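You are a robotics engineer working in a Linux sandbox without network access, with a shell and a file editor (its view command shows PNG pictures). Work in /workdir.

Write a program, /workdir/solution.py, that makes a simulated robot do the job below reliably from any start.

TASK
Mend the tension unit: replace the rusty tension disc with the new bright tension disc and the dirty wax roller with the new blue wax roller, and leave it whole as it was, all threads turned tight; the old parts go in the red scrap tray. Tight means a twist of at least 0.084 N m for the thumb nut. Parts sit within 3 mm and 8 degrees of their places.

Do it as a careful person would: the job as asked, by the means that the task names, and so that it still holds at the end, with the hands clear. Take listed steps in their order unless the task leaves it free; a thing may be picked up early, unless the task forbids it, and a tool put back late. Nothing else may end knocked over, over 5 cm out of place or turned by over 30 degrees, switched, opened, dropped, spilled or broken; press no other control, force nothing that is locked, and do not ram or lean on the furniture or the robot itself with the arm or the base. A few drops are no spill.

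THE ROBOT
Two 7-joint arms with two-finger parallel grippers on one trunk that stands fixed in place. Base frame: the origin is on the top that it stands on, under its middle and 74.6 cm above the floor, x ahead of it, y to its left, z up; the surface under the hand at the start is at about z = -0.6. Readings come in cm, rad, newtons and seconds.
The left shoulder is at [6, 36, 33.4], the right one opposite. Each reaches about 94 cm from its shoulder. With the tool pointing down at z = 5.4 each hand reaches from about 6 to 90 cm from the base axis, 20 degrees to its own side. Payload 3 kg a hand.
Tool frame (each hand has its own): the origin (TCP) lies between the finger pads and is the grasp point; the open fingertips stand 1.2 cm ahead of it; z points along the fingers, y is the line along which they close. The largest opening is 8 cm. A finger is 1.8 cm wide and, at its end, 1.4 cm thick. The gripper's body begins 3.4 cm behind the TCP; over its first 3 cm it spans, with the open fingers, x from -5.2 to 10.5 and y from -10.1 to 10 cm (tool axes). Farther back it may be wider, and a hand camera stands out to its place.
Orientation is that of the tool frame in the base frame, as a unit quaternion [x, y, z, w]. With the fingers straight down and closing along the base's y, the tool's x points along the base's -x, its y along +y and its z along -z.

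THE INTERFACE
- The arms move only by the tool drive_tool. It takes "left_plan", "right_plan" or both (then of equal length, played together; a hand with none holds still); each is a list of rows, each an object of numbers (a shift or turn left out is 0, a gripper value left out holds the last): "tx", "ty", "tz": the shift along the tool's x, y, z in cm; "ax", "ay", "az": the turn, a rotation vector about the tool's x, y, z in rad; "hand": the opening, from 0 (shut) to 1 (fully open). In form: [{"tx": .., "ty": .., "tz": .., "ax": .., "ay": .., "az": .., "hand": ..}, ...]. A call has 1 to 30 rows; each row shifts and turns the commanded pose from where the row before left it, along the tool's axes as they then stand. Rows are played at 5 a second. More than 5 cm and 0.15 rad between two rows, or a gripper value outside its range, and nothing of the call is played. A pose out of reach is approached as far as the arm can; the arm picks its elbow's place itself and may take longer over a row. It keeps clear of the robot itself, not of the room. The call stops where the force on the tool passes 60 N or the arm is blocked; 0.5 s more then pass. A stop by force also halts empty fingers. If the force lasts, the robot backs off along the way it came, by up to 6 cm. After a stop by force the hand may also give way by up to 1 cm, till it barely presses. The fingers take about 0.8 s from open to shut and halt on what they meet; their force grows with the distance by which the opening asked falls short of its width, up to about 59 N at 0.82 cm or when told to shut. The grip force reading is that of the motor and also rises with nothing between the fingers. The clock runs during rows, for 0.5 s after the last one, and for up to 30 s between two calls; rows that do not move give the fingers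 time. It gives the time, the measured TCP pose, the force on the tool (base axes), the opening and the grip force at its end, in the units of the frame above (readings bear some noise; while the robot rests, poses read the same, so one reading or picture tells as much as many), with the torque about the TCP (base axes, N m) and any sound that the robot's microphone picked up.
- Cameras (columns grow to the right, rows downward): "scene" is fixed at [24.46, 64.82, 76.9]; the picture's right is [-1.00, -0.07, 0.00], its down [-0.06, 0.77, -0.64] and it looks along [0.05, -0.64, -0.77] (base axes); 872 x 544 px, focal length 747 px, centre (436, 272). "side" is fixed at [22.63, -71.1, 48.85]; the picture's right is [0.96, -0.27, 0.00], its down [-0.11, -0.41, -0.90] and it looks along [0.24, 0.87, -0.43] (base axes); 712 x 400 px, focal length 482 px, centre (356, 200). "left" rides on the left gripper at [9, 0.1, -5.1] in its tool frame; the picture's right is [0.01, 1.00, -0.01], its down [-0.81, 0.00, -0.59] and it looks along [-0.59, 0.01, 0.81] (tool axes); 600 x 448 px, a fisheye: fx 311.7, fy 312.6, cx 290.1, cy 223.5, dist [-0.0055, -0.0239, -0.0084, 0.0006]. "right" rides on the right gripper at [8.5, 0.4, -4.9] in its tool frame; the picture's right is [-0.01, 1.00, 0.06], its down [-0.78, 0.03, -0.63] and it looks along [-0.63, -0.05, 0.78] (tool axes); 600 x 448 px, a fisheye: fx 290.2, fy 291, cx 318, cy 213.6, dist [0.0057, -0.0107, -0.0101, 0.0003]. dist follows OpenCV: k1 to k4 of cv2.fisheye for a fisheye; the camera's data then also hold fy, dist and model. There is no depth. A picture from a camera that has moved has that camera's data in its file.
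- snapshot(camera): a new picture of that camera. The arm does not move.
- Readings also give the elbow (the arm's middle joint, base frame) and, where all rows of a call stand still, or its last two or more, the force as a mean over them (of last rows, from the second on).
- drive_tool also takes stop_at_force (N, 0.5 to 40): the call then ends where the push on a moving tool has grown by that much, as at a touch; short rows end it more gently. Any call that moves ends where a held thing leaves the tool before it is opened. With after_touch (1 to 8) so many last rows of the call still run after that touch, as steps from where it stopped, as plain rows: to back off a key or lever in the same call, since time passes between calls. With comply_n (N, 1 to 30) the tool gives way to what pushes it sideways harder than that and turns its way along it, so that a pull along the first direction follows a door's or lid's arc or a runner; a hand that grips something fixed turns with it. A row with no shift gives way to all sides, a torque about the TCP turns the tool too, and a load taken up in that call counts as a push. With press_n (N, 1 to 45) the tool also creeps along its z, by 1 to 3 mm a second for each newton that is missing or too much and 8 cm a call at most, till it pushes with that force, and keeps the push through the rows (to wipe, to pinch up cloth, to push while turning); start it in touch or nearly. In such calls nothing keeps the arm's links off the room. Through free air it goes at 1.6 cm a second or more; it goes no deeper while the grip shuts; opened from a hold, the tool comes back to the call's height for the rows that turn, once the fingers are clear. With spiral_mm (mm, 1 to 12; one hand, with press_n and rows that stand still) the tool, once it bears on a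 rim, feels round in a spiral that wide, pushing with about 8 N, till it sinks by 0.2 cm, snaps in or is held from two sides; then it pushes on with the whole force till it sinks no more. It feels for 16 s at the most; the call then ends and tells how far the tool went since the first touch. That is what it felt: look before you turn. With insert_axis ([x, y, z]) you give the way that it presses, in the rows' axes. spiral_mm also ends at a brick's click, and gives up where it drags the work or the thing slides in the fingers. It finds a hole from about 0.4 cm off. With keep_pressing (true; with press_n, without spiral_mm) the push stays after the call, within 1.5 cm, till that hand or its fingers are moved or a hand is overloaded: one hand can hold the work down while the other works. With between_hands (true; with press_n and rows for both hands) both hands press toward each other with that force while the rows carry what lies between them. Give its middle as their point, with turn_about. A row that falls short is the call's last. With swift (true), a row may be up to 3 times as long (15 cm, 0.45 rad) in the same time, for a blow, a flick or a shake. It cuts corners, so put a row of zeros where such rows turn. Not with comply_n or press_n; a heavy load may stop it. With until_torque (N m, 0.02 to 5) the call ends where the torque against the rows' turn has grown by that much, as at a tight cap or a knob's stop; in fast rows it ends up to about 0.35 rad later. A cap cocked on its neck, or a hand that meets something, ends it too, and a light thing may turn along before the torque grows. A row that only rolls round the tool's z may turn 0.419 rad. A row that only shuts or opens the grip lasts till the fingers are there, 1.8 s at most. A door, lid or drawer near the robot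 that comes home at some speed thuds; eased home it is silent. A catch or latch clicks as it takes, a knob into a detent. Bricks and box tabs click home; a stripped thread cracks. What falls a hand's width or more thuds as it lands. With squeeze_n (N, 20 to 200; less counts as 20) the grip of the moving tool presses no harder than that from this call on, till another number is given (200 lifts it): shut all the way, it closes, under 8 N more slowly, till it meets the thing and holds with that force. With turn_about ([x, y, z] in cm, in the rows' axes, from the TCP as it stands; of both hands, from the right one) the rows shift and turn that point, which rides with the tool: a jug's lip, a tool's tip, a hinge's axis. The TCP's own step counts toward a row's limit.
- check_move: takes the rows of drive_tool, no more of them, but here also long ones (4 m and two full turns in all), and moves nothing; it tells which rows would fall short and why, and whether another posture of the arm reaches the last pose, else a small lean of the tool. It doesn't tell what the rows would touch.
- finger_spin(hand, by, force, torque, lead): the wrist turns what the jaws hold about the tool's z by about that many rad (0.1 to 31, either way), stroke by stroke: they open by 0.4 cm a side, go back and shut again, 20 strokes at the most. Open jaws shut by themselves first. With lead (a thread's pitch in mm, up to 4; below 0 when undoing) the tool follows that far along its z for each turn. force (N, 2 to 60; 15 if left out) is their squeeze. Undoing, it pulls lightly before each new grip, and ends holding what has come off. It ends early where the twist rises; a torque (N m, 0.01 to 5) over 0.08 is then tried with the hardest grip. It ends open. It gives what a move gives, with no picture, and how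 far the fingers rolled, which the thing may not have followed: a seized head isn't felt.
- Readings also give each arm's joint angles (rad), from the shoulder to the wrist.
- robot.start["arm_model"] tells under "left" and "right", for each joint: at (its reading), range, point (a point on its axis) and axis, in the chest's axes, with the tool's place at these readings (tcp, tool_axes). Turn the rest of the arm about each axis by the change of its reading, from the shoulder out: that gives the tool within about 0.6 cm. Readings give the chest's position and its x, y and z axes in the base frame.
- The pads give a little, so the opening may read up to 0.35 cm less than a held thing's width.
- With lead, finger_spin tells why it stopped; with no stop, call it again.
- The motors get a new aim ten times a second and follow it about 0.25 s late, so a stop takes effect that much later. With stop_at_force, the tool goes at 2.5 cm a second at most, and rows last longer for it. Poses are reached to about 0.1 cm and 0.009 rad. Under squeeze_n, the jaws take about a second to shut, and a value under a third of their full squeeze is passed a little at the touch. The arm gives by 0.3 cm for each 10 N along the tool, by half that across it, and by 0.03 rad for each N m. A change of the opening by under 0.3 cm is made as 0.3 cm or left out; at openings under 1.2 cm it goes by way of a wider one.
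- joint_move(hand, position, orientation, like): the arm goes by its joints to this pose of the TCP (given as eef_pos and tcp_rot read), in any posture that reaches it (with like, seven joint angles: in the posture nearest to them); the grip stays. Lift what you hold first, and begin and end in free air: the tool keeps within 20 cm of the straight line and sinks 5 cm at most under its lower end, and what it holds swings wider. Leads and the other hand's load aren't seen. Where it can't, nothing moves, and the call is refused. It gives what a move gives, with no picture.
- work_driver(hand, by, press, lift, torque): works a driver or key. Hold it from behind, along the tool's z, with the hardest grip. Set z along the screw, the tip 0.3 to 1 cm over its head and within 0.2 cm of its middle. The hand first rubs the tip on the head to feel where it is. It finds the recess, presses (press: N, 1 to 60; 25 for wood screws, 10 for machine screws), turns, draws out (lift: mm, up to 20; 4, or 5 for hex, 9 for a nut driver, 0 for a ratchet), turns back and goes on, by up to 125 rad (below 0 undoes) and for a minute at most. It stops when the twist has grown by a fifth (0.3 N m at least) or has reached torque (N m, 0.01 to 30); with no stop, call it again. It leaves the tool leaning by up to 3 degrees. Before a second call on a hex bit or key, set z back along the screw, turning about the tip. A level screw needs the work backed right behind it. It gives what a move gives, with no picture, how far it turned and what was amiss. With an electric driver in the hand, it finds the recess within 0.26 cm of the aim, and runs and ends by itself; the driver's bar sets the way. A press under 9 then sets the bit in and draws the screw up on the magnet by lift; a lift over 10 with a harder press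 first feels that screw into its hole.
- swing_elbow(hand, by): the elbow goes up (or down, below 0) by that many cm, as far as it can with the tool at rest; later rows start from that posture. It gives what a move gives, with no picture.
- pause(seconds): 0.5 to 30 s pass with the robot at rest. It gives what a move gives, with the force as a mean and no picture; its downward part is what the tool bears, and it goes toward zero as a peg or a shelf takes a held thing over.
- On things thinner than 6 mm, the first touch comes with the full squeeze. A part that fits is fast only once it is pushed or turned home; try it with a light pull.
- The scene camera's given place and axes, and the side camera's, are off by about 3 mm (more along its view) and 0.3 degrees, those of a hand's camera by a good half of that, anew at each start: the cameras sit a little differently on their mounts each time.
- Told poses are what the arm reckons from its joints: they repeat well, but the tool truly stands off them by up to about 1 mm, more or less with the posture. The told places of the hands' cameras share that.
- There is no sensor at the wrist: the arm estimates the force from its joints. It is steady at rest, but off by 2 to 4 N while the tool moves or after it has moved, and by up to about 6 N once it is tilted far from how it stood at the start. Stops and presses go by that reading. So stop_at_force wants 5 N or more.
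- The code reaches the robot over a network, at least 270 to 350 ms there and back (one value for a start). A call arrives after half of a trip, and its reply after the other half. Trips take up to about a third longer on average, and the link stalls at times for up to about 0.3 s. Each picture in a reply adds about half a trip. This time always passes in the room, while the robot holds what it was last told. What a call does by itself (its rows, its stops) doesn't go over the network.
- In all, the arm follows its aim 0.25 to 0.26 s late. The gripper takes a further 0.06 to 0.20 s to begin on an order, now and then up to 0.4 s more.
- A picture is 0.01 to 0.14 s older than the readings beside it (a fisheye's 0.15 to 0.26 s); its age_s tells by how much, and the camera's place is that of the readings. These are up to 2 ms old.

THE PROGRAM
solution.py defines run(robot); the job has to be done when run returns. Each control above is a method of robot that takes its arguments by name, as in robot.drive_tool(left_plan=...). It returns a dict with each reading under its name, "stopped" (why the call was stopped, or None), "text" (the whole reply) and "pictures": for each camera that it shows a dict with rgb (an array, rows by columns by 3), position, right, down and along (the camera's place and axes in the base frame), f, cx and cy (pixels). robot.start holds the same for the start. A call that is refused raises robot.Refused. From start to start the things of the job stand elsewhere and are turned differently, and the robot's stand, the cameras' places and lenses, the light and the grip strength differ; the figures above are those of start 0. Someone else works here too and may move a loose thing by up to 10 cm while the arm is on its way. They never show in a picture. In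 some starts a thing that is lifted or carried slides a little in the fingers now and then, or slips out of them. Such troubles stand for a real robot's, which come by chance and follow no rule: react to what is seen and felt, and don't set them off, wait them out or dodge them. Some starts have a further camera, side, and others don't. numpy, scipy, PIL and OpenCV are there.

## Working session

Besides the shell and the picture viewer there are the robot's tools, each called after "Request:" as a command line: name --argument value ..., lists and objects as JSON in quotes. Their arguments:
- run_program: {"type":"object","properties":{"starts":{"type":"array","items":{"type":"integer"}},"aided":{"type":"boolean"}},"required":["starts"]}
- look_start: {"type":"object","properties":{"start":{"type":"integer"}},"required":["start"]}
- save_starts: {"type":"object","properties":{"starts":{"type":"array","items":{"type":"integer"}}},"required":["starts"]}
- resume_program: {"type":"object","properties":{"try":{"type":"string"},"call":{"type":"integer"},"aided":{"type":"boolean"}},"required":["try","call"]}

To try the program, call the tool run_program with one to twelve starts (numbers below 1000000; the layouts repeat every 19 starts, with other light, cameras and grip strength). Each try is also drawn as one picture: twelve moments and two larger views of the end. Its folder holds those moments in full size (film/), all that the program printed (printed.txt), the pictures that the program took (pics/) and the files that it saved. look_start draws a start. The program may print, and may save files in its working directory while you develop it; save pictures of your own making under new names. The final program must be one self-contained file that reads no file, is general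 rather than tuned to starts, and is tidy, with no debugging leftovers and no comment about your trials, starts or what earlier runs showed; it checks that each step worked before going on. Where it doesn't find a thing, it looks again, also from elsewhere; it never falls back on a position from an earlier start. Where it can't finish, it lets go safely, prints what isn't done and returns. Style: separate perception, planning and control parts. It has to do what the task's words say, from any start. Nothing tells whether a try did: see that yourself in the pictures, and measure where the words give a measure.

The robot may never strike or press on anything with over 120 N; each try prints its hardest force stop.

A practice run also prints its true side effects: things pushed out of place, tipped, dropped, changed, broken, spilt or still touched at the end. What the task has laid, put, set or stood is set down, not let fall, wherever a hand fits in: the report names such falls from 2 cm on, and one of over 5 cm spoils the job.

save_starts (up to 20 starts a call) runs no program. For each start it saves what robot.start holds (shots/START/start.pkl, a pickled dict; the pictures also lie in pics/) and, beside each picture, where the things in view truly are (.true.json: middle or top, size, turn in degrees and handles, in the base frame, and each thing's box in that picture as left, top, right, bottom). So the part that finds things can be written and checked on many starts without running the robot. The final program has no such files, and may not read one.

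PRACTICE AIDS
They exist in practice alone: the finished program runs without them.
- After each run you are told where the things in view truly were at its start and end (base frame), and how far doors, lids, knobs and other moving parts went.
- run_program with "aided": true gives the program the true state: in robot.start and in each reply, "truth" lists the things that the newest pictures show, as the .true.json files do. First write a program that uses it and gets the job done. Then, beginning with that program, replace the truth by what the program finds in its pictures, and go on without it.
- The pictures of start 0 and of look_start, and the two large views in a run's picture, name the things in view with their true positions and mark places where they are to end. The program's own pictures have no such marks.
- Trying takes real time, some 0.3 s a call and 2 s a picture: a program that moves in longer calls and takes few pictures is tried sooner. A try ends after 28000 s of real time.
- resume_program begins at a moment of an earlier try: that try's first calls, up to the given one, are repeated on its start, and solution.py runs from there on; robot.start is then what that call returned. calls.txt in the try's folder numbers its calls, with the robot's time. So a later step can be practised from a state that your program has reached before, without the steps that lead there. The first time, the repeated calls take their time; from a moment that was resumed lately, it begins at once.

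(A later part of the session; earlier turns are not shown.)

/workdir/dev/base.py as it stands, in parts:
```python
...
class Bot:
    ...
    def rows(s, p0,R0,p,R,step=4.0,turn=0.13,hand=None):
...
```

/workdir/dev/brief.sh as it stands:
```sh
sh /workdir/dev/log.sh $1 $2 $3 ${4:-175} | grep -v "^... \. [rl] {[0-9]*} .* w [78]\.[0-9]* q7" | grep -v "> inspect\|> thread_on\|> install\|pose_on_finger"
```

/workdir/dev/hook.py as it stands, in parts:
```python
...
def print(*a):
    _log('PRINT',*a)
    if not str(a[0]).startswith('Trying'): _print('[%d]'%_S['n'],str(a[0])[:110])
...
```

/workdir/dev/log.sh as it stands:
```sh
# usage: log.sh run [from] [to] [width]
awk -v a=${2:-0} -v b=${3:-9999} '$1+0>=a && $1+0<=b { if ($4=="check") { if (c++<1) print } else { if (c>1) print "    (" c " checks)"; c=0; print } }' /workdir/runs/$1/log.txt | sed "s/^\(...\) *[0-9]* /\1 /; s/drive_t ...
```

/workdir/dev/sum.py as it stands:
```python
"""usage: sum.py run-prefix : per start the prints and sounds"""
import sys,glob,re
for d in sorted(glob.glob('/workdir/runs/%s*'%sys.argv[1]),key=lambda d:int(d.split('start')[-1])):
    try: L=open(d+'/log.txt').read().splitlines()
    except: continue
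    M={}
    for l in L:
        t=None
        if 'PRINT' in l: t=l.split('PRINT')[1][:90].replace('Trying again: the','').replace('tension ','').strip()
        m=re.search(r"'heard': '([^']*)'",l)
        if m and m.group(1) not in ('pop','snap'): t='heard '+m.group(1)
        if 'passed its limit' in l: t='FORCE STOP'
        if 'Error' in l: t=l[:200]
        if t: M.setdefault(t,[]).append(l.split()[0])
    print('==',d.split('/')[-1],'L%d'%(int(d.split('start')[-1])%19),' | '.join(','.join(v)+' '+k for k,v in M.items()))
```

Request:
run_program --starts '[49,50,53,55,56,57,58,59,60,61]' --aided true

```text
start 49: the program crashed; ended at 1135 s after 377 calls; force stops 0; side effects: none; picture: runs/039_start49/film.png
truly, at the start (base frame, cm): bed disc middle [31.1, 18.7, 4.2], turned -91.0 degrees; bright tension disc middle [21.3, 24.2, 0.2], turned 24.0 degrees; tension weight middle [31.1, 18.7, 5.8], turned -91.0 degrees; blue wax roller middle [31.7, 39.8, 1.6], turned -9.0 degrees; thumb nut middle [31.1, 18.7, 7.9], turned -91.0 degrees; retaining cap middle [30.9, 9.1, 6.5], turned -91.0 degrees; rusty tension disc middle [31.1, 18.7, 5.1], turned -91.0 degrees; dirty wax roller middle [30.9, 9.1, 4.7], turned -91.0 degrees; scrap top [31.0, -17.3, 0.1], turned -109.0 degrees; leaflet middle [57.3, 15.5, 13.8], turned -103.0 degrees; red scrap tray middle [31.0, -17.3, 1.1], turned -109.0 degrees
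truly, at the end (base frame, cm): bed disc middle [31.2, 18.7, 4.2], turned -91.0 degrees; bright tension disc middle [31.2, 18.7, 5.1], turned 73.0 degrees; tension weight middle [31.1, 18.7, 5.8], turned -88.0 degrees; blue wax roller middle [30.9, 9.1, 4.7], turned -93.0 degrees; thumb nut middle [31.1, 18.7, 7.9], turned 155.0 degrees; retaining cap middle [30.9, 9.1, 6.5], turned -61.0 degrees; rusty tension disc middle [32.0, -14.7, 0.5], turned -125.0 degrees; dirty wax roller middle [30.2, -20.0, 0.8], turned -117.0 degrees; scrap top [31.0, -17.3, 0.1], turned -109.0 degrees
[376] The tension unit is mended.
Traceback (most recent call last):
  File "solution.py", line 1899, in run
    _pk.dump(dict(rec=_REC,parts={k.name:vars(v) for k,v in b.parts.items()},mounts={a.hand:vars(a.mount) for a in job.arms},limbs={a.hand:vars(a.limb) for a in job.arms},bench={k:(d(v) if isinstance(v,Block) else v) for k,v in vars(b).items() if k not in('parts','fitted')}),open('state.pkl','wb'))
    ~~~~~~~~^^^^^^^^^^^^^^^^^^^^^^^^^^^^^^^^^^^^^^^^^^^^^^^^^^^^^^^^^^^^^^^^^^^^^^^^^^^^^^^^^^^^^^^^^^^^^^^^^^^^^^^^^^^^^^^^^^^^^^^^^^^^^^^^^^^^^^^^^^^^^^^^^^^^^^^^^^^^^^^^^^^^^^^^^^^^^^^^^^^^^^^^^^^^^^^^^^^^^^^^^^^^^^^^^^^^^^^^^^^^^^^^^^^^^^^^^^^^^^^^^^^^^^^^^^^^^^^^^^^^^^^^^^^^^^^^^^^^^^^^^^^^^^^
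_pickle.PicklingError: Can't pickle <class '<run_path>.Part'>: import of module '<run_path>' failed

start 50: the program crashed; ended at 1041 s after 349 calls; force stops 0; side effects: none; picture: runs/039_start50/film.png
truly, at the start (base frame, cm): bed disc middle [35.4, 5.3, 4.2], turned -91.0 degrees; bright tension disc middle [52.0, 15.1, 0.0], turned -156.0 degrees; tension weight middle [35.4, 5.3, 5.7], turned -91.0 degrees; blue wax roller middle [44.1, -2.6, 0.3], turned 154.0 degrees; thumb nut middle [35.4, 5.3, 7.8], turned -91.0 degrees; retaining cap middle [35.2, -4.5, 6.4], turned -91.0 degrees; rusty tension disc middle [35.4, 5.3, 5.0], turned -91.0 degrees; dirty wax roller middle [35.2, -4.5, 4.6], turned -91.0 degrees; scrap top [37.5, -29.5, -0.1], turned -78.0 degrees; leaflet middle [68.7, 0.5, 13.6], turned -89.0 degrees; red scrap tray middle [37.5, -29.5, 1.0], turned -78.0 degrees
truly, at the end (base frame, cm): bed disc middle [35.4, 5.3, 4.2], turned -89.0 degrees; bright tension disc middle [35.4, 5.2, 5.0], turned -127.0 degrees; tension weight middle [35.4, 5.2, 5.7], turned -92.0 degrees; blue wax roller middle [35.2, -4.5, 4.6], turned -88.0 degrees; thumb nut middle [35.4, 5.3, 7.8], turned 169.0 degrees; retaining cap middle [35.2, -4.5, 6.4], turned -51.0 degrees; rusty tension disc middle [37.0, -26.8, 0.4], turned -89.0 degrees; dirty wax roller middle [38.0, -32.2, 0.7], turned -80.0 degrees; scrap top [37.6, -29.5, -0.1], turned -78.0 degrees; red scrap tray middle [37.6, -29.5, 1.0], turned -78.0 degrees
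[348] The tension unit is mended.
Traceback (most recent call last):
  File "solution.py", line 1899, in run
    _pk.dump(dict(rec=_REC,parts={k.name:vars(v) for k,v in b.parts.items()},mounts={a.hand:vars(a.mount) for a in job.arms},limbs={a.hand:vars(a.limb) for a in job.arms},bench={k:(d(v) if isinstance(v,Block) else v) for k,v in vars(b).items() if k not in('parts','fitted')}),open('state.pkl','wb'))
    ~~~~~~~~^^^^^^^^^^^^^^^^^^^^^^^^^^^^^^^^^^^^^^^^^^^^^^^^^^^^^^^^^^^^^^^^^^^^^^^^^^^^^^^^^^^^^^^^^^^^^^^^^^^^^^^^^^^^^^^^^^^^^^^^^^^^^^^^^^^^^^^^^^^^^^^^^^^^^^^^^^^^^^^^^^^^^^^^^^^^^^^^^^^^^^^^^^^^^^^^^^^^^^^^^^^^^^^^^^^^^^^^^^^^^^^^^^^^^^^^^^^^^^^^^^^^^^^^^^^^^^^^^^^^^^^^^^^^^^^^^^^^^^^^^^^^^^^
_pickle.PicklingError: Can't pickle <class '<run_path>.Part'>: import of module '<run_path>' failed

start 53: the program crashed; ended at 1074 s after 392 calls; force stops 0; side effects: none; picture: runs/039_start53/film.png
truly, at the start (base frame, cm): bed disc middle [28.0, 17.2, 4.5], turned -86.0 degrees; bright tension disc middle [37.4, 22.3, 0.3], turned -129.0 degrees; tension weight middle [28.0, 17.2, 6.1], turned -86.0 degrees; blue wax roller middle [25.7, 41.3, 1.8], turned -142.0 degrees; thumb nut middle [28.0, 17.2, 8.2], turned -86.0 degrees; retaining cap middle [28.6, 7.4, 6.8], turned -86.0 degrees; rusty tension disc middle [28.0, 17.2, 5.3], turned -86.0 degrees; dirty wax roller middle [28.6, 7.4, 4.9], turned -86.0 degrees; scrap top [33.2, -16.0, 0.2], turned -95.0 degrees; leaflet middle [57.9, 13.1, 13.6], turned -81.0 degrees
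truly, at the end (base frame, cm): bed disc middle [28.0, 17.2, 4.5], turned -92.0 degrees; bright tension disc middle [28.0, 17.2, 5.3], turned 150.0 degrees; tension weight middle [28.0, 17.2, 6.1], turned -90.0 degrees; blue wax roller middle [28.6, 7.3, 4.9], turned 94.0 degrees; thumb nut middle [28.0, 17.2, 8.2], turned -141.0 degrees; retaining cap middle [28.6, 7.4, 6.8], turned -85.0 degrees; rusty tension disc middle [33.6, -13.1, 0.7], turned -119.0 degrees; dirty wax roller middle [33.0, -18.8, 1.0], turned -101.0 degrees; scrap top [33.2, -16.0, 0.2], turned -95.0 degrees
[391] The tension unit is mended.
Traceback (most recent call last):
  File "solution.py", line 1899, in run
    _pk.dump(dict(rec=_REC,parts={k.name:vars(v) for k,v in b.parts.items()},mounts={a.hand:vars(a.mount) for a in job.arms},limbs={a.hand:vars(a.limb) for a in job.arms},bench={k:(d(v) if isinstance(v,Block) else v) for k,v in vars(b).items() if k not in('parts','fitted')}),open('state.pkl','wb'))
    ~~~~~~~~^^^^^^^^^^^^^^^^^^^^^^^^^^^^^^^^^^^^^^^^^^^^^^^^^^^^^^^^^^^^^^^^^^^^^^^^^^^^^^^^^^^^^^^^^^^^^^^^^^^^^^^^^^^^^^^^^^^^^^^^^^^^^^^^^^^^^^^^^^^^^^^^^^^^^^^^^^^^^^^^^^^^^^^^^^^^^^^^^^^^^^^^^^^^^^^^^^^^^^^^^^^^^^^^^^^^^^^^^^^^^^^^^^^^^^^^^^^^^^^^^^^^^^^^^^^^^^^^^^^^^^^^^^^^^^^^^^^^^^^^^^^^^^^
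_pickle.PicklingError: Can't pickle <class '<run_path>.Part'>: import of module '<run_path>' failed

start 55: the program crashed; ended at 1008 s after 342 calls; force stops 0; side effects: none; picture: runs/039_start55/film.png
truly, at the start (base frame, cm): bed disc middle [35.2, 15.2, 4.2], turned -94.0 degrees; bright tension disc middle [44.8, 2.7, 0.1], turned -168.0 degrees; tension weight middle [35.2, 15.2, 5.8], turned -94.0 degrees; blue wax roller middle [29.4, 22.0, 0.4], turned -47.0 degrees; thumb nut middle [35.2, 15.2, 7.9], turned -94.0 degrees; retaining cap middle [34.4, 5.5, 6.5], turned -94.0 degrees; rusty tension disc middle [35.2, 15.2, 5.1], turned -94.0 degrees; dirty wax roller middle [34.4, 5.5, 4.7], turned -94.0 degrees; scrap top [35.0, -19.7, 0.0], turned -87.0 degrees; leaflet middle [67.1, 6.1, 12.8], turned -97.0 degrees
truly, at the end (base frame, cm): bed disc middle [35.2, 15.3, 4.2], turned -94.0 degrees; bright tension disc middle [35.2, 15.2, 5.1], turned 103.0 degrees; tension weight middle [35.2, 15.2, 5.8], turned -104.0 degrees; blue wax roller middle [34.4, 5.4, 4.7], turned 87.0 degrees; thumb nut middle [35.2, 15.2, 7.9], turned -175.0 degrees; retaining cap middle [34.4, 5.5, 6.5], turned -78.0 degrees; rusty tension disc middle [34.8, -17.0, 0.5], turned -95.0 degrees; dirty wax roller middle [35.1, -22.5, 0.8], turned -94.0 degrees; scrap top [35.0, -19.7, 0.0], turned -87.0 degrees; red scrap tray middle [35.0, -19.7, 1.0], turned -87.0 degrees
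[341] The tension unit is mended.
Traceback (most recent call last):
  File "solution.py", line 1899, in run
    _pk.dump(dict(rec=_REC,parts={k.name:vars(v) for k,v in b.parts.items()},mounts={a.hand:vars(a.mount) for a in job.arms},limbs={a.hand:vars(a.limb) for a in job.arms},bench={k:(d(v) if isinstance(v,Block) else v) for k,v in vars(b).items() if k not in('parts','fitted')}),open('state.pkl','wb'))
    ~~~~~~~~^^^^^^^^^^^^^^^^^^^^^^^^^^^^^^^^^^^^^^^^^^^^^^^^^^^^^^^^^^^^^^^^^^^^^^^^^^^^^^^^^^^^^^^^^^^^^^^^^^^^^^^^^^^^^^^^^^^^^^^^^^^^^^^^^^^^^^^^^^^^^^^^^^^^^^^^^^^^^^^^^^^^^^^^^^^^^^^^^^^^^^^^^^^^^^^^^^^^^^^^^^^^^^^^^^^^^^^^^^^^^^^^^^^^^^^^^^^^^^^^^^^^^^^^^^^^^^^^^^^^^^^^^^^^^^^^^^^^^^^^^^^^^^^
_pickle.PicklingError: Can't pickle <class '<run_path>.Part'>: import of module '<run_path>' failed

start 56: the program crashed; ended at 1091 s after 385 calls; force stops 0; side effects: none; picture: runs/039_start56/film.png
truly, at the start (base frame, cm): bed disc middle [33.2, 16.5, 4.2], turned -88.0 degrees; bright tension disc middle [36.4, 37.1, 1.3], turned 143.0 degrees; tension weight middle [33.2, 16.5, 5.7], turned -88.0 degrees; blue wax roller middle [34.5, 43.1, 1.6], turned 156.0 degrees; thumb nut middle [33.2, 16.5, 7.8], turned -88.0 degrees; retaining cap middle [33.5, 6.9, 6.4], turned -88.0 degrees; rusty tension disc middle [33.2, 16.5, 5.0], turned -88.0 degrees; dirty wax roller middle [33.5, 6.9, 4.6], turned -88.0 degrees; scrap top [38.3, -15.6, 0.1], turned -98.0 degrees; leaflet middle [59.4, 18.0, 12.6], turned -73.0 degrees; red scrap tray middle [38.3, -15.6, 1.2], turned -98.0 degrees
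truly, at the end (base frame, cm): bed disc middle [33.2, 16.5, 4.2], turned -88.0 degrees; bright tension disc middle [33.2, 16.5, 5.0], turned 83.0 degrees; tension weight middle [33.2, 16.5, 5.7], turned -88.0 degrees; blue wax roller middle [33.5, 6.9, 4.6], turned 92.0 degrees; thumb nut middle [33.2, 16.5, 7.8], turned 148.0 degrees; retaining cap middle [33.5, 6.9, 6.4], turned -88.0 degrees; rusty tension disc middle [37.9, -18.3, 0.5], turned -118.0 degrees; dirty wax roller middle [38.7, -12.7, 0.8], turned -103.0 degrees; scrap top [38.3, -15.6, 0.1], turned -98.0 degrees
[384] The tension unit is mended.
Traceback (most recent call last):
  File "solution.py", line 1899, in run
    _pk.dump(dict(rec=_REC,parts={k.name:vars(v) for k,v in b.parts.items()},mounts={a.hand:vars(a.mount) for a in job.arms},limbs={a.hand:vars(a.limb) for a in job.arms},bench={k:(d(v) if isinstance(v,Block) else v) for k,v in vars(b).items() if k not in('parts','fitted')}),open('state.pkl','wb'))
    ~~~~~~~~^^^^^^^^^^^^^^^^^^^^^^^^^^^^^^^^^^^^^^^^^^^^^^^^^^^^^^^^^^^^^^^^^^^^^^^^^^^^^^^^^^^^^^^^^^^^^^^^^^^^^^^^^^^^^^^^^^^^^^^^^^^^^^^^^^^^^^^^^^^^^^^^^^^^^^^^^^^^^^^^^^^^^^^^^^^^^^^^^^^^^^^^^^^^^^^^^^^^^^^^^^^^^^^^^^^^^^^^^^^^^^^^^^^^^^^^^^^^^^^^^^^^^^^^^^^^^^^^^^^^^^^^^^^^^^^^^^^^^^^^^^^^^^^
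_pickle.PicklingError: Can't pickle <class '<run_path>.Part'>: import of module '<run_path>' failed

start 57: the program crashed; ended at 1001 s after 329 calls; force stops 0; side effects: none; picture: runs/039_start57/film.png
truly, at the start (base frame, cm): bed disc middle [25.2, 17.2, 4.0], turned -84.0 degrees; bright tension disc middle [30.7, 27.4, -0.1], turned 121.0 degrees; tension weight middle [25.2, 17.2, 5.5], turned -84.0 degrees; blue wax roller middle [19.0, 12.2, 0.2], turned -160.0 degrees; thumb nut middle [25.2, 17.2, 7.6], turned -84.0 degrees; retaining cap middle [26.2, 7.6, 6.2], turned -84.0 degrees; rusty tension disc middle [25.2, 17.2, 4.8], turned -84.0 degrees; dirty wax roller middle [26.2, 7.6, 4.4], turned -84.0 degrees; scrap top [30.8, -14.3, -0.2], turned -67.0 degrees; leaflet middle [57.1, 2.9, 12.0], turned -78.0 degrees; red scrap tray middle [30.8, -14.3, 0.8], turned -67.0 degrees
truly, at the end (base frame, cm): bed disc middle [25.2, 17.2, 4.0], turned -85.0 degrees; bright tension disc middle [25.2, 17.2, 4.8], turned -164.0 degrees; tension weight middle [25.2, 17.2, 5.5], turned -90.0 degrees; blue wax roller middle [26.1, 7.6, 4.4], turned -86.0 degrees; thumb nut middle [25.2, 17.2, 7.6], turned 179.0 degrees; retaining cap middle [26.2, 7.6, 6.2], turned -39.0 degrees; rusty tension disc middle [29.8, -11.7, 0.3], turned -86.0 degrees; dirty wax roller middle [31.9, -16.8, 0.5], turned -69.0 degrees; scrap top [30.8, -14.4, -0.2], turned -67.0 degrees
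[328] The tension unit is mended.
Traceback (most recent call last):
  File "solution.py", line 1899, in run
    _pk.dump(dict(rec=_REC,parts={k.name:vars(v) for k,v in b.parts.items()},mounts={a.hand:vars(a.mount) for a in job.arms},limbs={a.hand:vars(a.limb) for a in job.arms},bench={k:(d(v) if isinstance(v,Block) else v) for k,v in vars(b).items() if k not in('parts','fitted')}),open('state.pkl','wb'))
    ~~~~~~~~^^^^^^^^^^^^^^^^^^^^^^^^^^^^^^^^^^^^^^^^^^^^^^^^^^^^^^^^^^^^^^^^^^^^^^^^^^^^^^^^^^^^^^^^^^^^^^^^^^^^^^^^^^^^^^^^^^^^^^^^^^^^^^^^^^^^^^^^^^^^^^^^^^^^^^^^^^^^^^^^^^^^^^^^^^^^^^^^^^^^^^^^^^^^^^^^^^^^^^^^^^^^^^^^^^^^^^^^^^^^^^^^^^^^^^^^^^^^^^^^^^^^^^^^^^^^^^^^^^^^^^^^^^^^^^^^^^^^^^^^^^^^^^^
_pickle.PicklingError: Can't pickle <class '<run_path>.Part'>: import of module '<run_path>' failed

start 58: the program crashed; ended at 1133 s after 387 calls; force stops 0; side effects: none; picture: runs/039_start58/film.png
truly, at the start (base frame, cm): bed disc middle [38.3, 23.3, 4.6], turned -91.0 degrees; bright tension disc middle [43.5, 51.9, 1.6], turned 39.0 degrees; tension weight middle [38.3, 23.3, 6.1], turned -91.0 degrees; blue wax roller middle [49.0, 31.4, 0.7], turned -109.0 degrees; thumb nut middle [38.3, 23.3, 8.3], turned -91.0 degrees; retaining cap middle [38.2, 13.6, 6.8], turned -91.0 degrees; rusty tension disc middle [38.3, 23.3, 5.4], turned -91.0 degrees; dirty wax roller middle [38.2, 13.6, 5.0], turned -91.0 degrees; scrap top [40.8, -10.7, 0.4], turned -84.0 degrees; leaflet middle [67.7, 27.4, 14.2], turned -84.0 degrees; red scrap tray middle [40.8, -10.7, 1.5], turned -84.0 degrees
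truly, at the end (base frame, cm): bed disc middle [38.3, 23.3, 4.6], turned -93.0 degrees; bright tension disc middle [38.3, 23.4, 5.4], turned -13.0 degrees; tension weight middle [38.3, 23.3, 6.1], turned -92.0 degrees; blue wax roller middle [38.2, 13.5, 5.0], turned 178.0 degrees; thumb nut middle [38.3, 23.3, 8.3], turned 87.0 degrees; retaining cap middle [38.2, 13.6, 6.8], turned -94.0 degrees; rusty tension disc middle [40.6, -7.8, 0.8], turned -93.0 degrees; dirty wax roller middle [41.2, -13.4, 1.1], turned -91.0 degrees; scrap top [40.8, -10.6, 0.4], turned -84.0 degrees
[386] The tension unit is mended.
Traceback (most recent call last):
  File "solution.py", line 1899, in run
    _pk.dump(dict(rec=_REC,parts={k.name:vars(v) for k,v in b.parts.items()},mounts={a.hand:vars(a.mount) for a in job.arms},limbs={a.hand:vars(a.limb) for a in job.arms},bench={k:(d(v) if isinstance(v,Block) else v) for k,v in vars(b).items() if k not in('parts','fitted')}),open('state.pkl','wb'))
    ~~~~~~~~^^^^^^^^^^^^^^^^^^^^^^^^^^^^^^^^^^^^^^^^^^^^^^^^^^^^^^^^^^^^^^^^^^^^^^^^^^^^^^^^^^^^^^^^^^^^^^^^^^^^^^^^^^^^^^^^^^^^^^^^^^^^^^^^^^^^^^^^^^^^^^^^^^^^^^^^^^^^^^^^^^^^^^^^^^^^^^^^^^^^^^^^^^^^^^^^^^^^^^^^^^^^^^^^^^^^^^^^^^^^^^^^^^^^^^^^^^^^^^^^^^^^^^^^^^^^^^^^^^^^^^^^^^^^^^^^^^^^^^^^^^^^^^^
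_pickle.PicklingError: Can't pickle <class '<run_path>.Part'>: import of module '<run_path>' failed

start 59: the program crashed; ended at 1211 s after 464 calls; force stops 2, the hardest at 93 N; side effects: none; picture: runs/039_start59/film.png
truly, at the start (base frame, cm): bed disc middle [34.4, 9.9, 4.5], turned -92.0 degrees; bright tension disc middle [50.8, 34.9, 0.4], turned 107.0 degrees; tension weight middle [34.4, 9.9, 6.1], turned -92.0 degrees; blue wax roller middle [28.0, 5.6, 0.7], turned -132.0 degrees; thumb nut middle [34.4, 9.9, 8.2], turned -92.0 degrees; retaining cap middle [34.1, 0.0, 6.8], turned -92.0 degrees; rusty tension disc middle [34.4, 9.9, 5.4], turned -92.0 degrees; dirty wax roller middle [34.1, 0.0, 5.0], turned -92.0 degrees; scrap top [32.8, -24.7, 0.2], turned -86.0 degrees; leaflet middle [60.0, -8.3, 14.1], turned -84.0 degrees; red scrap tray middle [32.8, -24.7, 1.3], turned -86.0 degrees
truly, at the end (base frame, cm): bed disc middle [34.4, 9.8, 4.5], turned -92.0 degrees; bright tension disc middle [34.4, 9.8, 5.4], turned -2.0 degrees; tension weight middle [34.4, 9.8, 6.1], turned -92.0 degrees; blue wax roller middle [34.2, 0.1, 5.0], turned -92.0 degrees; thumb nut middle [34.4, 9.9, 8.2], turned 156.0 degrees; retaining cap middle [34.1, 0.0, 6.8], turned -136.0 degrees; rusty tension disc middle [32.5, -21.9, 0.7], turned -93.0 degrees; dirty wax roller middle [32.8, -27.5, 1.0], turned -77.0 degrees; scrap top [32.8, -24.7, 0.2], turned -86.0 degrees; red scrap tray middle [32.8, -24.7, 1.3], turned -86.0 degrees
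[463] The tension unit is mended.
Traceback (most recent call last):
  File "solution.py", line 1899, in run
    _pk.dump(dict(rec=_REC,parts={k.name:vars(v) for k,v in b.parts.items()},mounts={a.hand:vars(a.mount) for a in job.arms},limbs={a.hand:vars(a.limb) for a in job.arms},bench={k:(d(v) if isinstance(v,Block) else v) for k,v in vars(b).items() if k not in('parts','fitted')}),open('state.pkl','wb'))
    ~~~~~~~~^^^^^^^^^^^^^^^^^^^^^^^^^^^^^^^^^^^^^^^^^^^^^^^^^^^^^^^^^^^^^^^^^^^^^^^^^^^^^^^^^^^^^^^^^^^^^^^^^^^^^^^^^^^^^^^^^^^^^^^^^^^^^^^^^^^^^^^^^^^^^^^^^^^^^^^^^^^^^^^^^^^^^^^^^^^^^^^^^^^^^^^^^^^^^^^^^^^^^^^^^^^^^^^^^^^^^^^^^^^^^^^^^^^^^^^^^^^^^^^^^^^^^^^^^^^^^^^^^^^^^^^^^^^^^^^^^^^^^^^^^^^^^^^
_pickle.PicklingError: Can't pickle <class '<run_path>.Part'>: import of module '<run_path>' failed

start 60: the program crashed; ended at 1075 s after 333 calls; force stops 0; side effects: none; picture: runs/039_start60/film.png
truly, at the start (base frame, cm): bed disc middle [36.0, 13.1, 4.1], turned -91.0 degrees; bright tension disc middle [17.5, 26.6, 0.2], turned -59.0 degrees; tension weight middle [36.0, 13.1, 5.6], turned -91.0 degrees; blue wax roller middle [46.5, 8.3, 0.5], turned -151.0 degrees; thumb nut middle [36.0, 13.1, 7.6], turned -91.0 degrees; retaining cap middle [35.8, 3.9, 6.3], turned -91.0 degrees; rusty tension disc middle [36.0, 13.1, 4.9], turned -91.0 degrees; dirty wax roller middle [35.8, 3.9, 4.6], turned -91.0 degrees; scrap top [36.4, -20.0, 0.2], turned -79.0 degrees; leaflet middle [63.4, 1.4, 12.7], turned -92.0 degrees; red scrap tray middle [36.4, -20.0, 1.4], turned -79.0 degrees
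truly, at the end (base frame, cm): bed disc middle [35.9, 13.2, 4.1], turned -86.0 degrees; bright tension disc middle [36.0, 13.1, 4.9], turned -104.0 degrees; tension weight middle [36.0, 13.1, 5.6], turned -91.0 degrees; blue wax roller middle [35.7, 3.8, 4.6], turned -91.0 degrees; thumb nut middle [36.0, 13.1, 7.6], turned -138.0 degrees; retaining cap middle [35.8, 3.9, 6.3], turned -77.0 degrees; rusty tension disc middle [36.0, -17.3, 0.6], turned -71.0 degrees; dirty wax roller middle [37.0, -22.7, 0.9], turned -76.0 degrees; scrap top [36.4, -20.0, 0.2], turned -79.0 degrees; red scrap tray middle [36.4, -20.0, 1.4], turned -79.0 degrees
[332] The tension unit is mended.
Traceback (most recent call last):
  File "solution.py", line 1899, in run
    _pk.dump(dict(rec=_REC,parts={k.name:vars(v) for k,v in b.parts.items()},mounts={a.hand:vars(a.mount) for a in job.arms},limbs={a.hand:vars(a.limb) for a in job.arms},bench={k:(d(v) if isinstance(v,Block) else v) for k,v in vars(b).items() if k not in('parts','fitted')}),open('state.pkl','wb'))
    ~~~~~~~~^^^^^^^^^^^^^^^^^^^^^^^^^^^^^^^^^^^^^^^^^^^^^^^^^^^^^^^^^^^^^^^^^^^^^^^^^^^^^^^^^^^^^^^^^^^^^^^^^^^^^^^^^^^^^^^^^^^^^^^^^^^^^^^^^^^^^^^^^^^^^^^^^^^^^^^^^^^^^^^^^^^^^^^^^^^^^^^^^^^^^^^^^^^^^^^^^^^^^^^^^^^^^^^^^^^^^^^^^^^^^^^^^^^^^^^^^^^^^^^^^^^^^^^^^^^^^^^^^^^^^^^^^^^^^^^^^^^^^^^^^^^^^^^
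_pickle.PicklingError: Can't pickle <class '<run_path>.Part'>: import of module '<run_path>' failed

start 61: the program crashed; ended at 1075 s after 371 calls; force stops 0; side effects: none; picture: runs/039_start61/film.png
truly, at the start (base frame, cm): bed disc middle [36.4, 18.9, 4.0], turned -97.0 degrees; bright tension disc middle [41.6, 50.1, 1.0], turned -149.0 degrees; tension weight middle [36.4, 18.9, 5.6], turned -97.0 degrees; blue wax roller middle [42.8, 21.1, 0.1], turned 70.0 degrees; thumb nut middle [36.4, 18.9, 7.8], turned -97.0 degrees; retaining cap middle [35.3, 8.9, 6.3], turned -97.0 degrees; rusty tension disc middle [36.4, 18.9, 4.9], turned -97.0 degrees; dirty wax roller middle [35.3, 8.9, 4.5], turned -97.0 degrees; scrap top [36.3, -14.8, -0.3], turned -105.0 degrees; leaflet middle [60.4, 20.1, 12.5], turned -93.0 degrees; red scrap tray middle [36.3, -14.8, 0.9], turned -105.0 degrees
truly, at the end (base frame, cm): bed disc middle [36.4, 18.9, 4.0], turned -97.0 degrees; bright tension disc middle [36.5, 18.9, 4.9], turned 166.0 degrees; tension weight middle [36.5, 18.9, 5.6], turned -98.0 degrees; blue wax roller middle [35.3, 8.9, 4.5], turned 175.0 degrees; thumb nut middle [36.4, 18.9, 7.8], turned 170.0 degrees; retaining cap middle [35.3, 8.9, 6.3], turned -96.0 degrees; rusty tension disc middle [37.1, -12.1, 0.2], turned -112.0 degrees; dirty wax roller middle [35.7, -17.5, 0.5], turned -112.0 degrees; scrap top [36.3, -14.8, -0.3], turned -105.0 degrees
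[370] The tension unit is mended.
Traceback (most recent call last):
  File "solution.py", line 1899, in run
    _pk.dump(dict(rec=_REC,parts={k.name:vars(v) for k,v in b.parts.items()},mounts={a.hand:vars(a.mount) for a in job.arms},limbs={a.hand:vars(a.limb) for a in job.arms},bench={k:(d(v) if isinstance(v,Block) else v) for k,v in vars(b).items() if k not in('parts','fitted')}),open('state.pkl','wb'))
    ~~~~~~~~^^^^^^^^^^^^^^^^^^^^^^^^^^^^^^^^^^^^^^^^^^^^^^^^^^^^^^^^^^^^^^^^^^^^^^^^^^^^^^^^^^^^^^^^^^^^^^^^^^^^^^^^^^^^^^^^^^^^^^^^^^^^^^^^^^^^^^^^^^^^^^^^^^^^^^^^^^^^^^^^^^^^^^^^^^^^^^^^^^^^^^^^^^^^^^^^^^^^^^^^^^^^^^^^^^^^^^^^^^^^^^^^^^^^^^^^^^^^^^^^^^^^^^^^^^^^^^^^^^^^^^^^^^^^^^^^^^^^^^^^^^^^^^^
_pickle.PicklingError: Can't pickle <class '<run_path>.Part'>: import of module '<run_path>' failed
```

```bash
cd /workdir && sed -i "s/if k not in('parts','fitted')/if k not in('parts','fitted','last_place','barred')/" dev/hook.py && python dev/sum.py 039 | cut -c1-330; grep -n "passed its limit" runs/039_start59/log.txt | cut -c1-60
```

```text
== 039_start49 L11 148 weight slipped out of the fingers. | 376 The unit is mended.
== 039_start50 L12 288 retaining cap is not to be seen where it was. | 348 The unit is mended.
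== 039_start53 L15 270 heard thud | 272 blue wax roller slipped out of the fingers. | 307 blue wax roller did not go on its post as it was held. | 391 The unit is mended.
== 039_start55 L17 286 retaining cap is not to be seen where it was. | 341 The unit is mended.
== 039_start56 L18 384 The unit is mended.
== 039_start57 L0 328 The unit is mended.
== 039_start58 L1 386 The unit is mended.
== 039_start59 L2 141 heard thud | 143 bright disc slipped out of the fingers. | 328 retaining cap is not to be seen where it was. | 361,399 FORCE STOP | 366,404 retaining cap did not snap home. | 463 The unit is mended.
== 039_start60 L3 332 The unit is mended.
== 039_start61 L4 282 blue wax roller is not to be seen where it was. | 370 The unit is mended.
410:361  1053  . drive_tool r {'right_plan': 4} [34.27, 0.33
451:399  1113  . drive_tool r {'right_plan': 4} [34.18, 0.22
```

```bash
cd /workdir && sh dev/brief.sh 039_start59 338 368 230;  sh dev/brief.sh 039_start59 388 402 200; sh dev/brief.sh 039_start59 424 440 200; echo; sh dev/brief.sh 039_start53 278 330 170 | grep -v "^... \. "
```

```text
338 > reach_for right retaining cap S([22.38 6.68 1.5 ] yaw1.05 z[-0.01 -0.07])
339 . r {5} [22.41 6.94 12.98] F [0.1 0.5 -1.0] Tz 0.08 w 5.15 q7 0.216 
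340 . r {22 saf: 10} [22.44 6.9 4.33] F [0.5 1.2 1.1] Tz 0.17 w 4.34 q7 0.29 
342 . r {24 saf: 6.0} [22.41 6.74 1.52] F [1.0 1.0 0.1] Tz 0.15 w 4.34 q7 0.297 
342 = reach_for P([22.36 6.62 0.78] ax[0.04 0.06 1. ] q0.84 e29) TRUE [22.4 6.5 0.6] t0 y-94.0 @342
342 > take right retaining cap
343 . r {3 squeeze_n: 70} [22.42 6.73 1.53] F [1.0 1.0 0.1] Tz 0.14 w 2.86 q7 0.297 
344 . r {7} [22.4 6.75 12.95] F [-0.2 1.9 -2.9] Tz -0.3 w 2.86 q7 0.213 
345 = in_hand retaining cap was [0.08 0. 0.75] now P([ 0.08 -0.02 0.8 ] ax[-0.01 -0.02 -1. ] q0.78 e28) TRUE [ 0.08 -0.06 0.91] t0
347 . r {8} [34.15 0.19 13.0] F [-0.3 0.9 -1.8] Tz -0.1 w 2.86 q7 0.188 
347 > line_up right S([34.09 0.16 7.73] yaw0.79 z[ 0.03 -0.01])
348 . r {5} [34.04 0.21 9.92] F [0.0 0.9 0.2] Tz -0.06 w 2.86 q7 0.194 
349 = in_hand retaining cap was [ 0.08 -0.02 0.8 ] now P([ 0.08 -0.01 0.81] ax[ 0.02 -0.03 -1. ] q0.75 e27) TRUE [ 0.12 -0.02 0.91] t5
350 . r {4} [34.15 0.11 9.24] F [-0.3 1.4 -0.1] Tz 0.05 w 2.86 q7 0.201 
350 = line_up S([34.12 0.17 7.74] yaw0.79 z[ 0.01 -0.04]) TRUE [34.1 -0.1 8.3] t3 y-109.0 @350
350 > enter right S([34.12 0.17 8.77] yaw0.79 z[ 0.01 -0.04])
351 . r {8 saf: 6.0} [34.14 0.19 8.06] F [-0.2 0.5 -0.3] Tz -0.02 w 2.85 q7 0.208 
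351 = enter True TRUE [34.1 0.0 7.1] t3 y-109.0 @351
351 = thread_on S([34.12 0.17 7.74] yaw0.79 z[ 0.01 -0.04]) TRUE [34.1 0.0 7.1] t3 y-109.0 @351
352 . r {7 saf: 6.0} [34.14 0.19 7.93] F [0.2 0.6 -0.2] Tz 0.06 w 2.85 q7 0.209 row 4: touch 
354 . r {8 saf: 14} [34.16 0.23 7.89] F [0.2 1.3 0.4] Tz -0.03 w 2.85 q7 0.209 row 5: touch 
356 . r {11 saf: 26} [34.22 0.23 7.6] F [-0.6 2.0 -0.9] Tz -0.03 w 2.85 q7 0.209 row 11: touch 
358 . r {13 saf: 40} [34.25 0.35 7.07] F [-3.6 -4.0 32.1] Tz 0.09 w 2.85 q7 0.206 
359 . r {4} [34.23 0.26 7.15] F [0.4 3.2 -0.3] Tz 0.0 w 2.85 q7 0.215 
360 . r {5 press_n: 45} [34.3 0.36 7.07] F [-7.6 -10.3 44.2] Tz -0.09 w 2.85 q7 0.206 
361 . r {4} [34.27 0.33 7.09] F [-0.6 1.0 2.7] Tz -0.31 w 2.85 q7 0.202 row 2: the force on the tool passed its limit at 92 N (the readings are from after the stop) 
363 . r {2} [34.27 0.34 7.09] F [-0.4 1.4 -0.4] Tz -0.31 w 3.95 q7 0.202 
364 . r {3} [34.26 0.37 9.54] F [1.4 1.9 -1.5] Tz -0.21 w 3.95 q7 0.19 
366 . r {3} [34.21 0.43 12.96] F [0.4 0.7 -1.8] Tz 0.0 w 3.95 q7 0.173 
366 PRINT Trying again: the retaining cap did not snap home.
388 . r {4} [34.03 0.04 9.11] F [0.5 1.2 -0.5] Tz 0.0 w 2.83 q7 0.147 
388 = line_up S([34.04 0.06 7.54] yaw0.79 z[0.03 0.04]) TRUE [34.1 0.0 8.3] t3 y-126.0 @388
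388 > enter right S([34.04 0.06 8.57] yaw0.79 z[0.03 0.04])
389 . r {9 saf: 6.0} [34.04 0.09 7.92] F [0.0 2.0 -0.6] Tz -0.04 w 2.83 q7 0.164 
389 = enter True TRUE [34.1 0.0 7.2] t3 y-126.0 @389
389 = thread_on S([34.04 0.06 7.54] yaw0.79 z[0.03 0.04]) TRUE [34.1 0.0 7.2] t3 y-126.0 @389
390 . r {7 saf: 6.0} [34.07 0.13 7.71] F [-0.3 0.7 -1.2] Tz 0.16 w 2.83 q7 0.164 row 4: touch 
392 . r {8 saf: 14} [34.07 0.13 7.68] F [-0.3 0.9 0.4] Tz -0.18 w 2.83 q7 0.166 row 6: touch 
394 . r {11 saf: 26} [34.09 0.1 7.6] F [-1.2 0.0 4.4] Tz -0.12 w 2.82 q7 0.171 row 9: touch 
396 . r {14 saf: 40} [34.13 0.18 7.08] F [-0.3 -0.2 3.0] Tz 0.0 w 2.82 q7 0.183 row 14: touch 
398 . r {5 press_n: 45} [34.2 0.25 7.07] F [-6.7 -6.8 44.5] Tz -0.11 w 2.82 q7 0.18 
399 . r {4} [34.18 0.22 7.09] F [-0.3 0.5 3.0] Tz -0.2 w 2.83 q7 0.182 row 2: the force on the tool passed its limit at 93 N (the readings are from after the stop) 
401 . r {2} [34.17 0.22 7.08] F [-0.1 1.2 -1.6] Tz -0.03 w 3.93 q7 0.182 
402 . r {3} [34.1 0.15 9.53] F [0.2 0.8 -3.0] Tz -0.3 w 3.93 q7 0.171 
424 . r {5} [34.02 0.07 9.7] F [0.8 1.8 0.0] Tz 0.08 w 2.86 q7 0.148 
425 = in_hand retaining cap was [0.02 0. 0.56] now P([ 0.02 -0.01 0.55] ax[-0.05 0.01 -1. ] q0.73 e26) TRUE [ 0.1 -0.05 0.7 ] t2
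426 . r {4} [34.05 0.09 9.03] F [0.4 1.0 -1.1] Tz 0.24 w 2.86 q7 0.133 
426 = line_up S([34.06 0.08 7.48] yaw0.79 z[0.03 0.05]) TRUE [34.1 0.0 8.3] t2 y-136.0 @426
426 > enter right S([34.06 0.08 8.51] yaw0.79 z[0.03 0.05])
427 . r {9 saf: 6.0} [34.07 0.08 7.79] F [0.0 1.2 -0.5] Tz 0.23 w 2.86 q7 0.131 
427 = enter True TRUE [34.1 0.0 7.1] t3 y-136.0 @427
427 = thread_on S([34.06 0.08 7.48] yaw0.79 z[0.03 0.05]) TRUE [34.1 0.0 7.1] t3 y-136.0 @427
428 . r {7 saf: 6.0} [34.08 0.11 7.69] F [-0.1 0.3 -0.2] Tz -0.04 w 2.86 q7 0.131 row 4: touch 
430 . r {8 saf: 14} [34.08 0.12 7.65] F [0.2 0.9 -1.0] Tz -0.09 w 2.86 q7 0.133 row 6: touch 
432 . r {11 saf: 26} [34.09 0.13 7.62] F [0.2 1.3 0.2] Tz -0.15 w 2.86 q7 0.14 row 8: touch 
434 . r {15 saf: 40} [34.12 0.13 7.26] F [-1.1 2.8 -0.4] Tz 0.05 w 2.86 q7 0.141 row 14: touch {heard: snap}
436 . r {2} [34.05 0.13 7.32] F [0.4 1.9 -1.4] Tz -0.14 w 3.96 q7 0.124 
437 . r {3} [34.03 0.01 9.71] F [0.5 1.6 -2.2] Tz -0.1 w 3.96 q7 0.133 
439 . r {3} [33.99 -0.14 13.02] F [1.2 1.7 -2.2] Tz -0.35 w 3.96 q7 0.12 
439 > check_seat retaining cap

284 = pose_at blue wax roller P([32.87 26.63 0.58] ax[0.01 0.01 1. ] q0.74 e49) TRUE [26.6 41.6 12.1] t0 y-142.0 @269
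284 = inspect (P([32.87 26.63 0.66] ax[-0. -0. 1.] q0.74 e49),(V281,V284)) TRUE [26.6 41.6 12.1] t0 y-142.0 @269
285 > reach_for right blue wax roller S([32.87 26.63 1.32] yaw-2.09 z[0. 0.])
290 = reach_for P([32.83 26.66 0.66] ax[ 0. -0. 1.] q0.72 e50) TRUE [26.6 41.6 12.1] t0 y-142.0 @269
290 > take right blue wax roller
293 = in_hand blue wax roller was [0.1 0. 0.64] now P([ 0.52 -0.06 0.7 ] ax[-0.7 -0. -0.71] q0.64 e24) TRUE [ 0.31 -0.1 0.78] t138
295 > lay_aside right
296 = in_hand blue wax roller was [ 0.52 -0.06 0.7 ] now P([ 0.52 -0.06 0.7 ] ax[-0.7 -0. -0.71] q0.65 e24) TRUE [ 0.31 -0.1 0.77] t138
299 = in_hand blue wax roller was [ 0.52 -0.06 0.7 ] now P([0.52 0.06 0.72] ax[-0.67 0.02 -0.74] q0.57 e20) TRUE [ 0.31 -0.04 0.76] t164
307 PRINT Trying again: the blue wax roller did not go on its post as it was held.
310 = pose_at blue wax roller P([39.74 -0.55 0.54] ax[-0.03 0.01 1. ] q0.82 e47) TRUE [39.6 -0.4 1.2] t164 y19.0 @303
313 = pose_at blue wax roller P([39.72 -0.56 0.56] ax[-0. 0.01 1. ] q0.82 e56) TRUE [39.6 -0.4 1.2] t164 y19.0 @303
313 = inspect (P([39.72 -0.56 0.66] ax[0. 0. 1.] q0.82 e56),(V310,V313)) TRUE [39.6 -0.4 1.2] t164 y19.0 @303
314 > reach_for right blue wax roller S([39.72 -0.56 1.32] yaw0.79 z[-0. -0.])
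318 = reach_for P([39.7 -0.55 0.66] ax[ 0. -0. 1.] q0.75 e53) TRUE [39.6 -0.4 1.2] t164 y19.0 @303
318 > take right blue wax roller
321 = in_hand blue wax roller was [0.01 0. 0.57] now P([ 0.01 -0.06 0.57] ax[-0.01 -0. -1. ] q0.66 e49) TRUE [ 0.01 -0.02 0.6 ] t180
323 > line_up right S([28.61 7.35 5.56] yaw2.09 z[-0. 0.01])
325 = in_hand blue wax roller was [ 0.01 -0.06 0.57] now P([ 0.01 -0.07 0.57] ax[-0.01 0. -1. ] q0.71 e54) TRUE [ 0.01 -0.08 0.6 ] t179
326 = line_up S([28.6 7.35 5.56] yaw2.09 z[-0.01 0.01]) TRUE [28.6 7.4 8.4] t179 y93.0 @326
326 > enter right S([28.6 7.35 8.52] yaw2.09 z[-0.01 0.01])
327 = enter True TRUE [28.6 7.4 7.2] t179 y93.0 @327
327 = thread_on S([28.6 7.35 5.56] yaw2.09 z[-0.01 0.01]) TRUE [28.6 7.4 7.2] t179 y93.0 @327
```

```bash
cd /workdir && cat > solution.py <<'E'
def run(robot):
    def d(rows,**k):
        r=robot.drive_tool(right_plan=rows,**k)
        print(k,rows[0],r['right_eef_pos'],r['right_wrist_force'],r['right_gripper_width'],(r['stopped'] or '')[:95],r.get('heard'))
        if r['stopped']: robot.pause(seconds=0.5)
    d([{'hand':0.5},{}]); d([{'tz':-1.3},{'tz':-1.3},{}]); d([{'hand':0.0},{},{}],squeeze_n=20)
    d([{'tz':0.15}]*30,stop_at_force=6)
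    for f,s in ((20,.15),(30,.15),(40,.12),(40,.2),(40,.3),(40,.4),(40,.5)):
        d([{'tz':s}]*min(30,int(3.2/s)),stop_at_force=f)
    d([{'tz':-1.0}]*3)
E
```

```text
(no output)
```

Request:
resume_program --try "039_start59" --call 353

```text
start 59: the program ran to its end; ended at 1076 s after 20 calls; force stops 0; side effects: none; picture: runs/040_start59/film.png
truly, at the start (base frame, cm): bed disc middle [34.4, 9.9, 4.5], turned -92.0 degrees; bright tension disc middle [50.8, 34.9, 0.4], turned 107.0 degrees; tension weight middle [34.4, 9.9, 6.1], turned -92.0 degrees; blue wax roller middle [28.0, 5.6, 0.7], turned -132.0 degrees; thumb nut middle [34.4, 9.9, 8.2], turned -92.0 degrees; retaining cap middle [34.1, 0.0, 6.8], turned -92.0 degrees; rusty tension disc middle [34.4, 9.9, 5.4], turned -92.0 degrees; dirty wax roller middle [34.1, 0.0, 5.0], turned -92.0 degrees; scrap top [32.8, -24.7, 0.2], turned -86.0 degrees; leaflet middle [60.0, -8.3, 14.1], turned -84.0 degrees; red scrap tray middle [32.8, -24.7, 1.3], turned -86.0 degrees
truly, at the end (base frame, cm): bed disc middle [34.4, 9.8, 4.5], turned -92.0 degrees; bright tension disc middle [34.4, 9.8, 5.4], turned -2.0 degrees; tension weight middle [34.4, 9.8, 6.1], turned -92.0 degrees; blue wax roller middle [34.1, 0.0, 5.0], turned -92.0 degrees; thumb nut middle [34.4, 9.9, 8.2], turned 156.0 degrees; retaining cap middle [34.1, 0.0, 6.8], turned -109.0 degrees; rusty tension disc middle [32.5, -21.9, 0.7], turned -93.0 degrees; dirty wax roller middle [32.8, -27.5, 1.0], turned -77.0 degrees; scrap top [32.8, -24.7, 0.2], turned -86.0 degrees; leaflet middle [60.0, -8.3, 14.1], turned -84.0 degrees; red scrap tray middle [32.8, -24.7, 1.3], turned -86.0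 degrees
{} {'hand': 0.5} [34.13, 0.19, 7.93] [0.5, 0.6, -0.7] 3.95  None
{} {'tz': -1.3} [34.1, 0.3, 10.51] [-0.3, 1.9, -2.0] 3.95  None
{'squeeze_n': 20} {'hand': 0.0} [34.1, 0.32, 10.5] [-0.3, 1.8, -1.9] 0.0  None
{'stop_at_force': 6} {'tz': 0.15} [34.12, 0.26, 8.9] [-0.1, 2.0, 0.2] 0.0 stopped in row 14 (right hand): the force on the tool changed by as much as was asked; the comm None
{'stop_at_force': 20} {'tz': 0.15} [34.14, 0.29, 8.89] [0.8, 2.6, 2.1] 0.0 stopped in row 7 (right hand): the force on the tool changed by as much as was asked; the comma None
{'stop_at_force': 30} {'tz': 0.15} [34.14, 0.28, 8.8] [0.3, 2.2, 0.3] 0.0 stopped in row 10 (right hand): the force on the tool changed by as much as was asked; the comm snap
{'stop_at_force': 40} {'tz': 0.12} [34.13, 0.32, 8.79] [-0.5, 1.0, 2.0] 0.0 stopped in row 14 (right hand): the force on the tool changed by as much as was asked; the comm None
{'stop_at_force': 40} {'tz': 0.2} [34.14, 0.37, 8.79] [-0.4, 3.2, 4.2] 0.0 stopped in row 9 (right hand): the force on the tool changed by as much as was asked; the comma None
{'stop_at_force': 40} {'tz': 0.3} [34.16, 0.35, 8.79] [-1.8, 2.1, 3.5] 0.0 stopped in row 7 (right hand): the force on the tool changed by as much as was asked; the comma None
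{'stop_at_force': 40} {'tz': 0.4} [34.18, 0.32, 8.78] [-0.8, 2.3, 4.4] 0.0 stopped in row 5 (right hand): the force on the tool changed by as much as was asked; the comma None
{'stop_at_force': 40} {'tz': 0.5} [34.23, 0.33, 8.78] [1.7, 3.9, 3.7] 0.0 stopped in row 4 (right hand): the force on the tool changed by as much as was asked; the comma None
{} {'tz': -1.0} [34.06, 0.34, 11.66] [-0.5, 1.0, -2.3] 0.0  None
```

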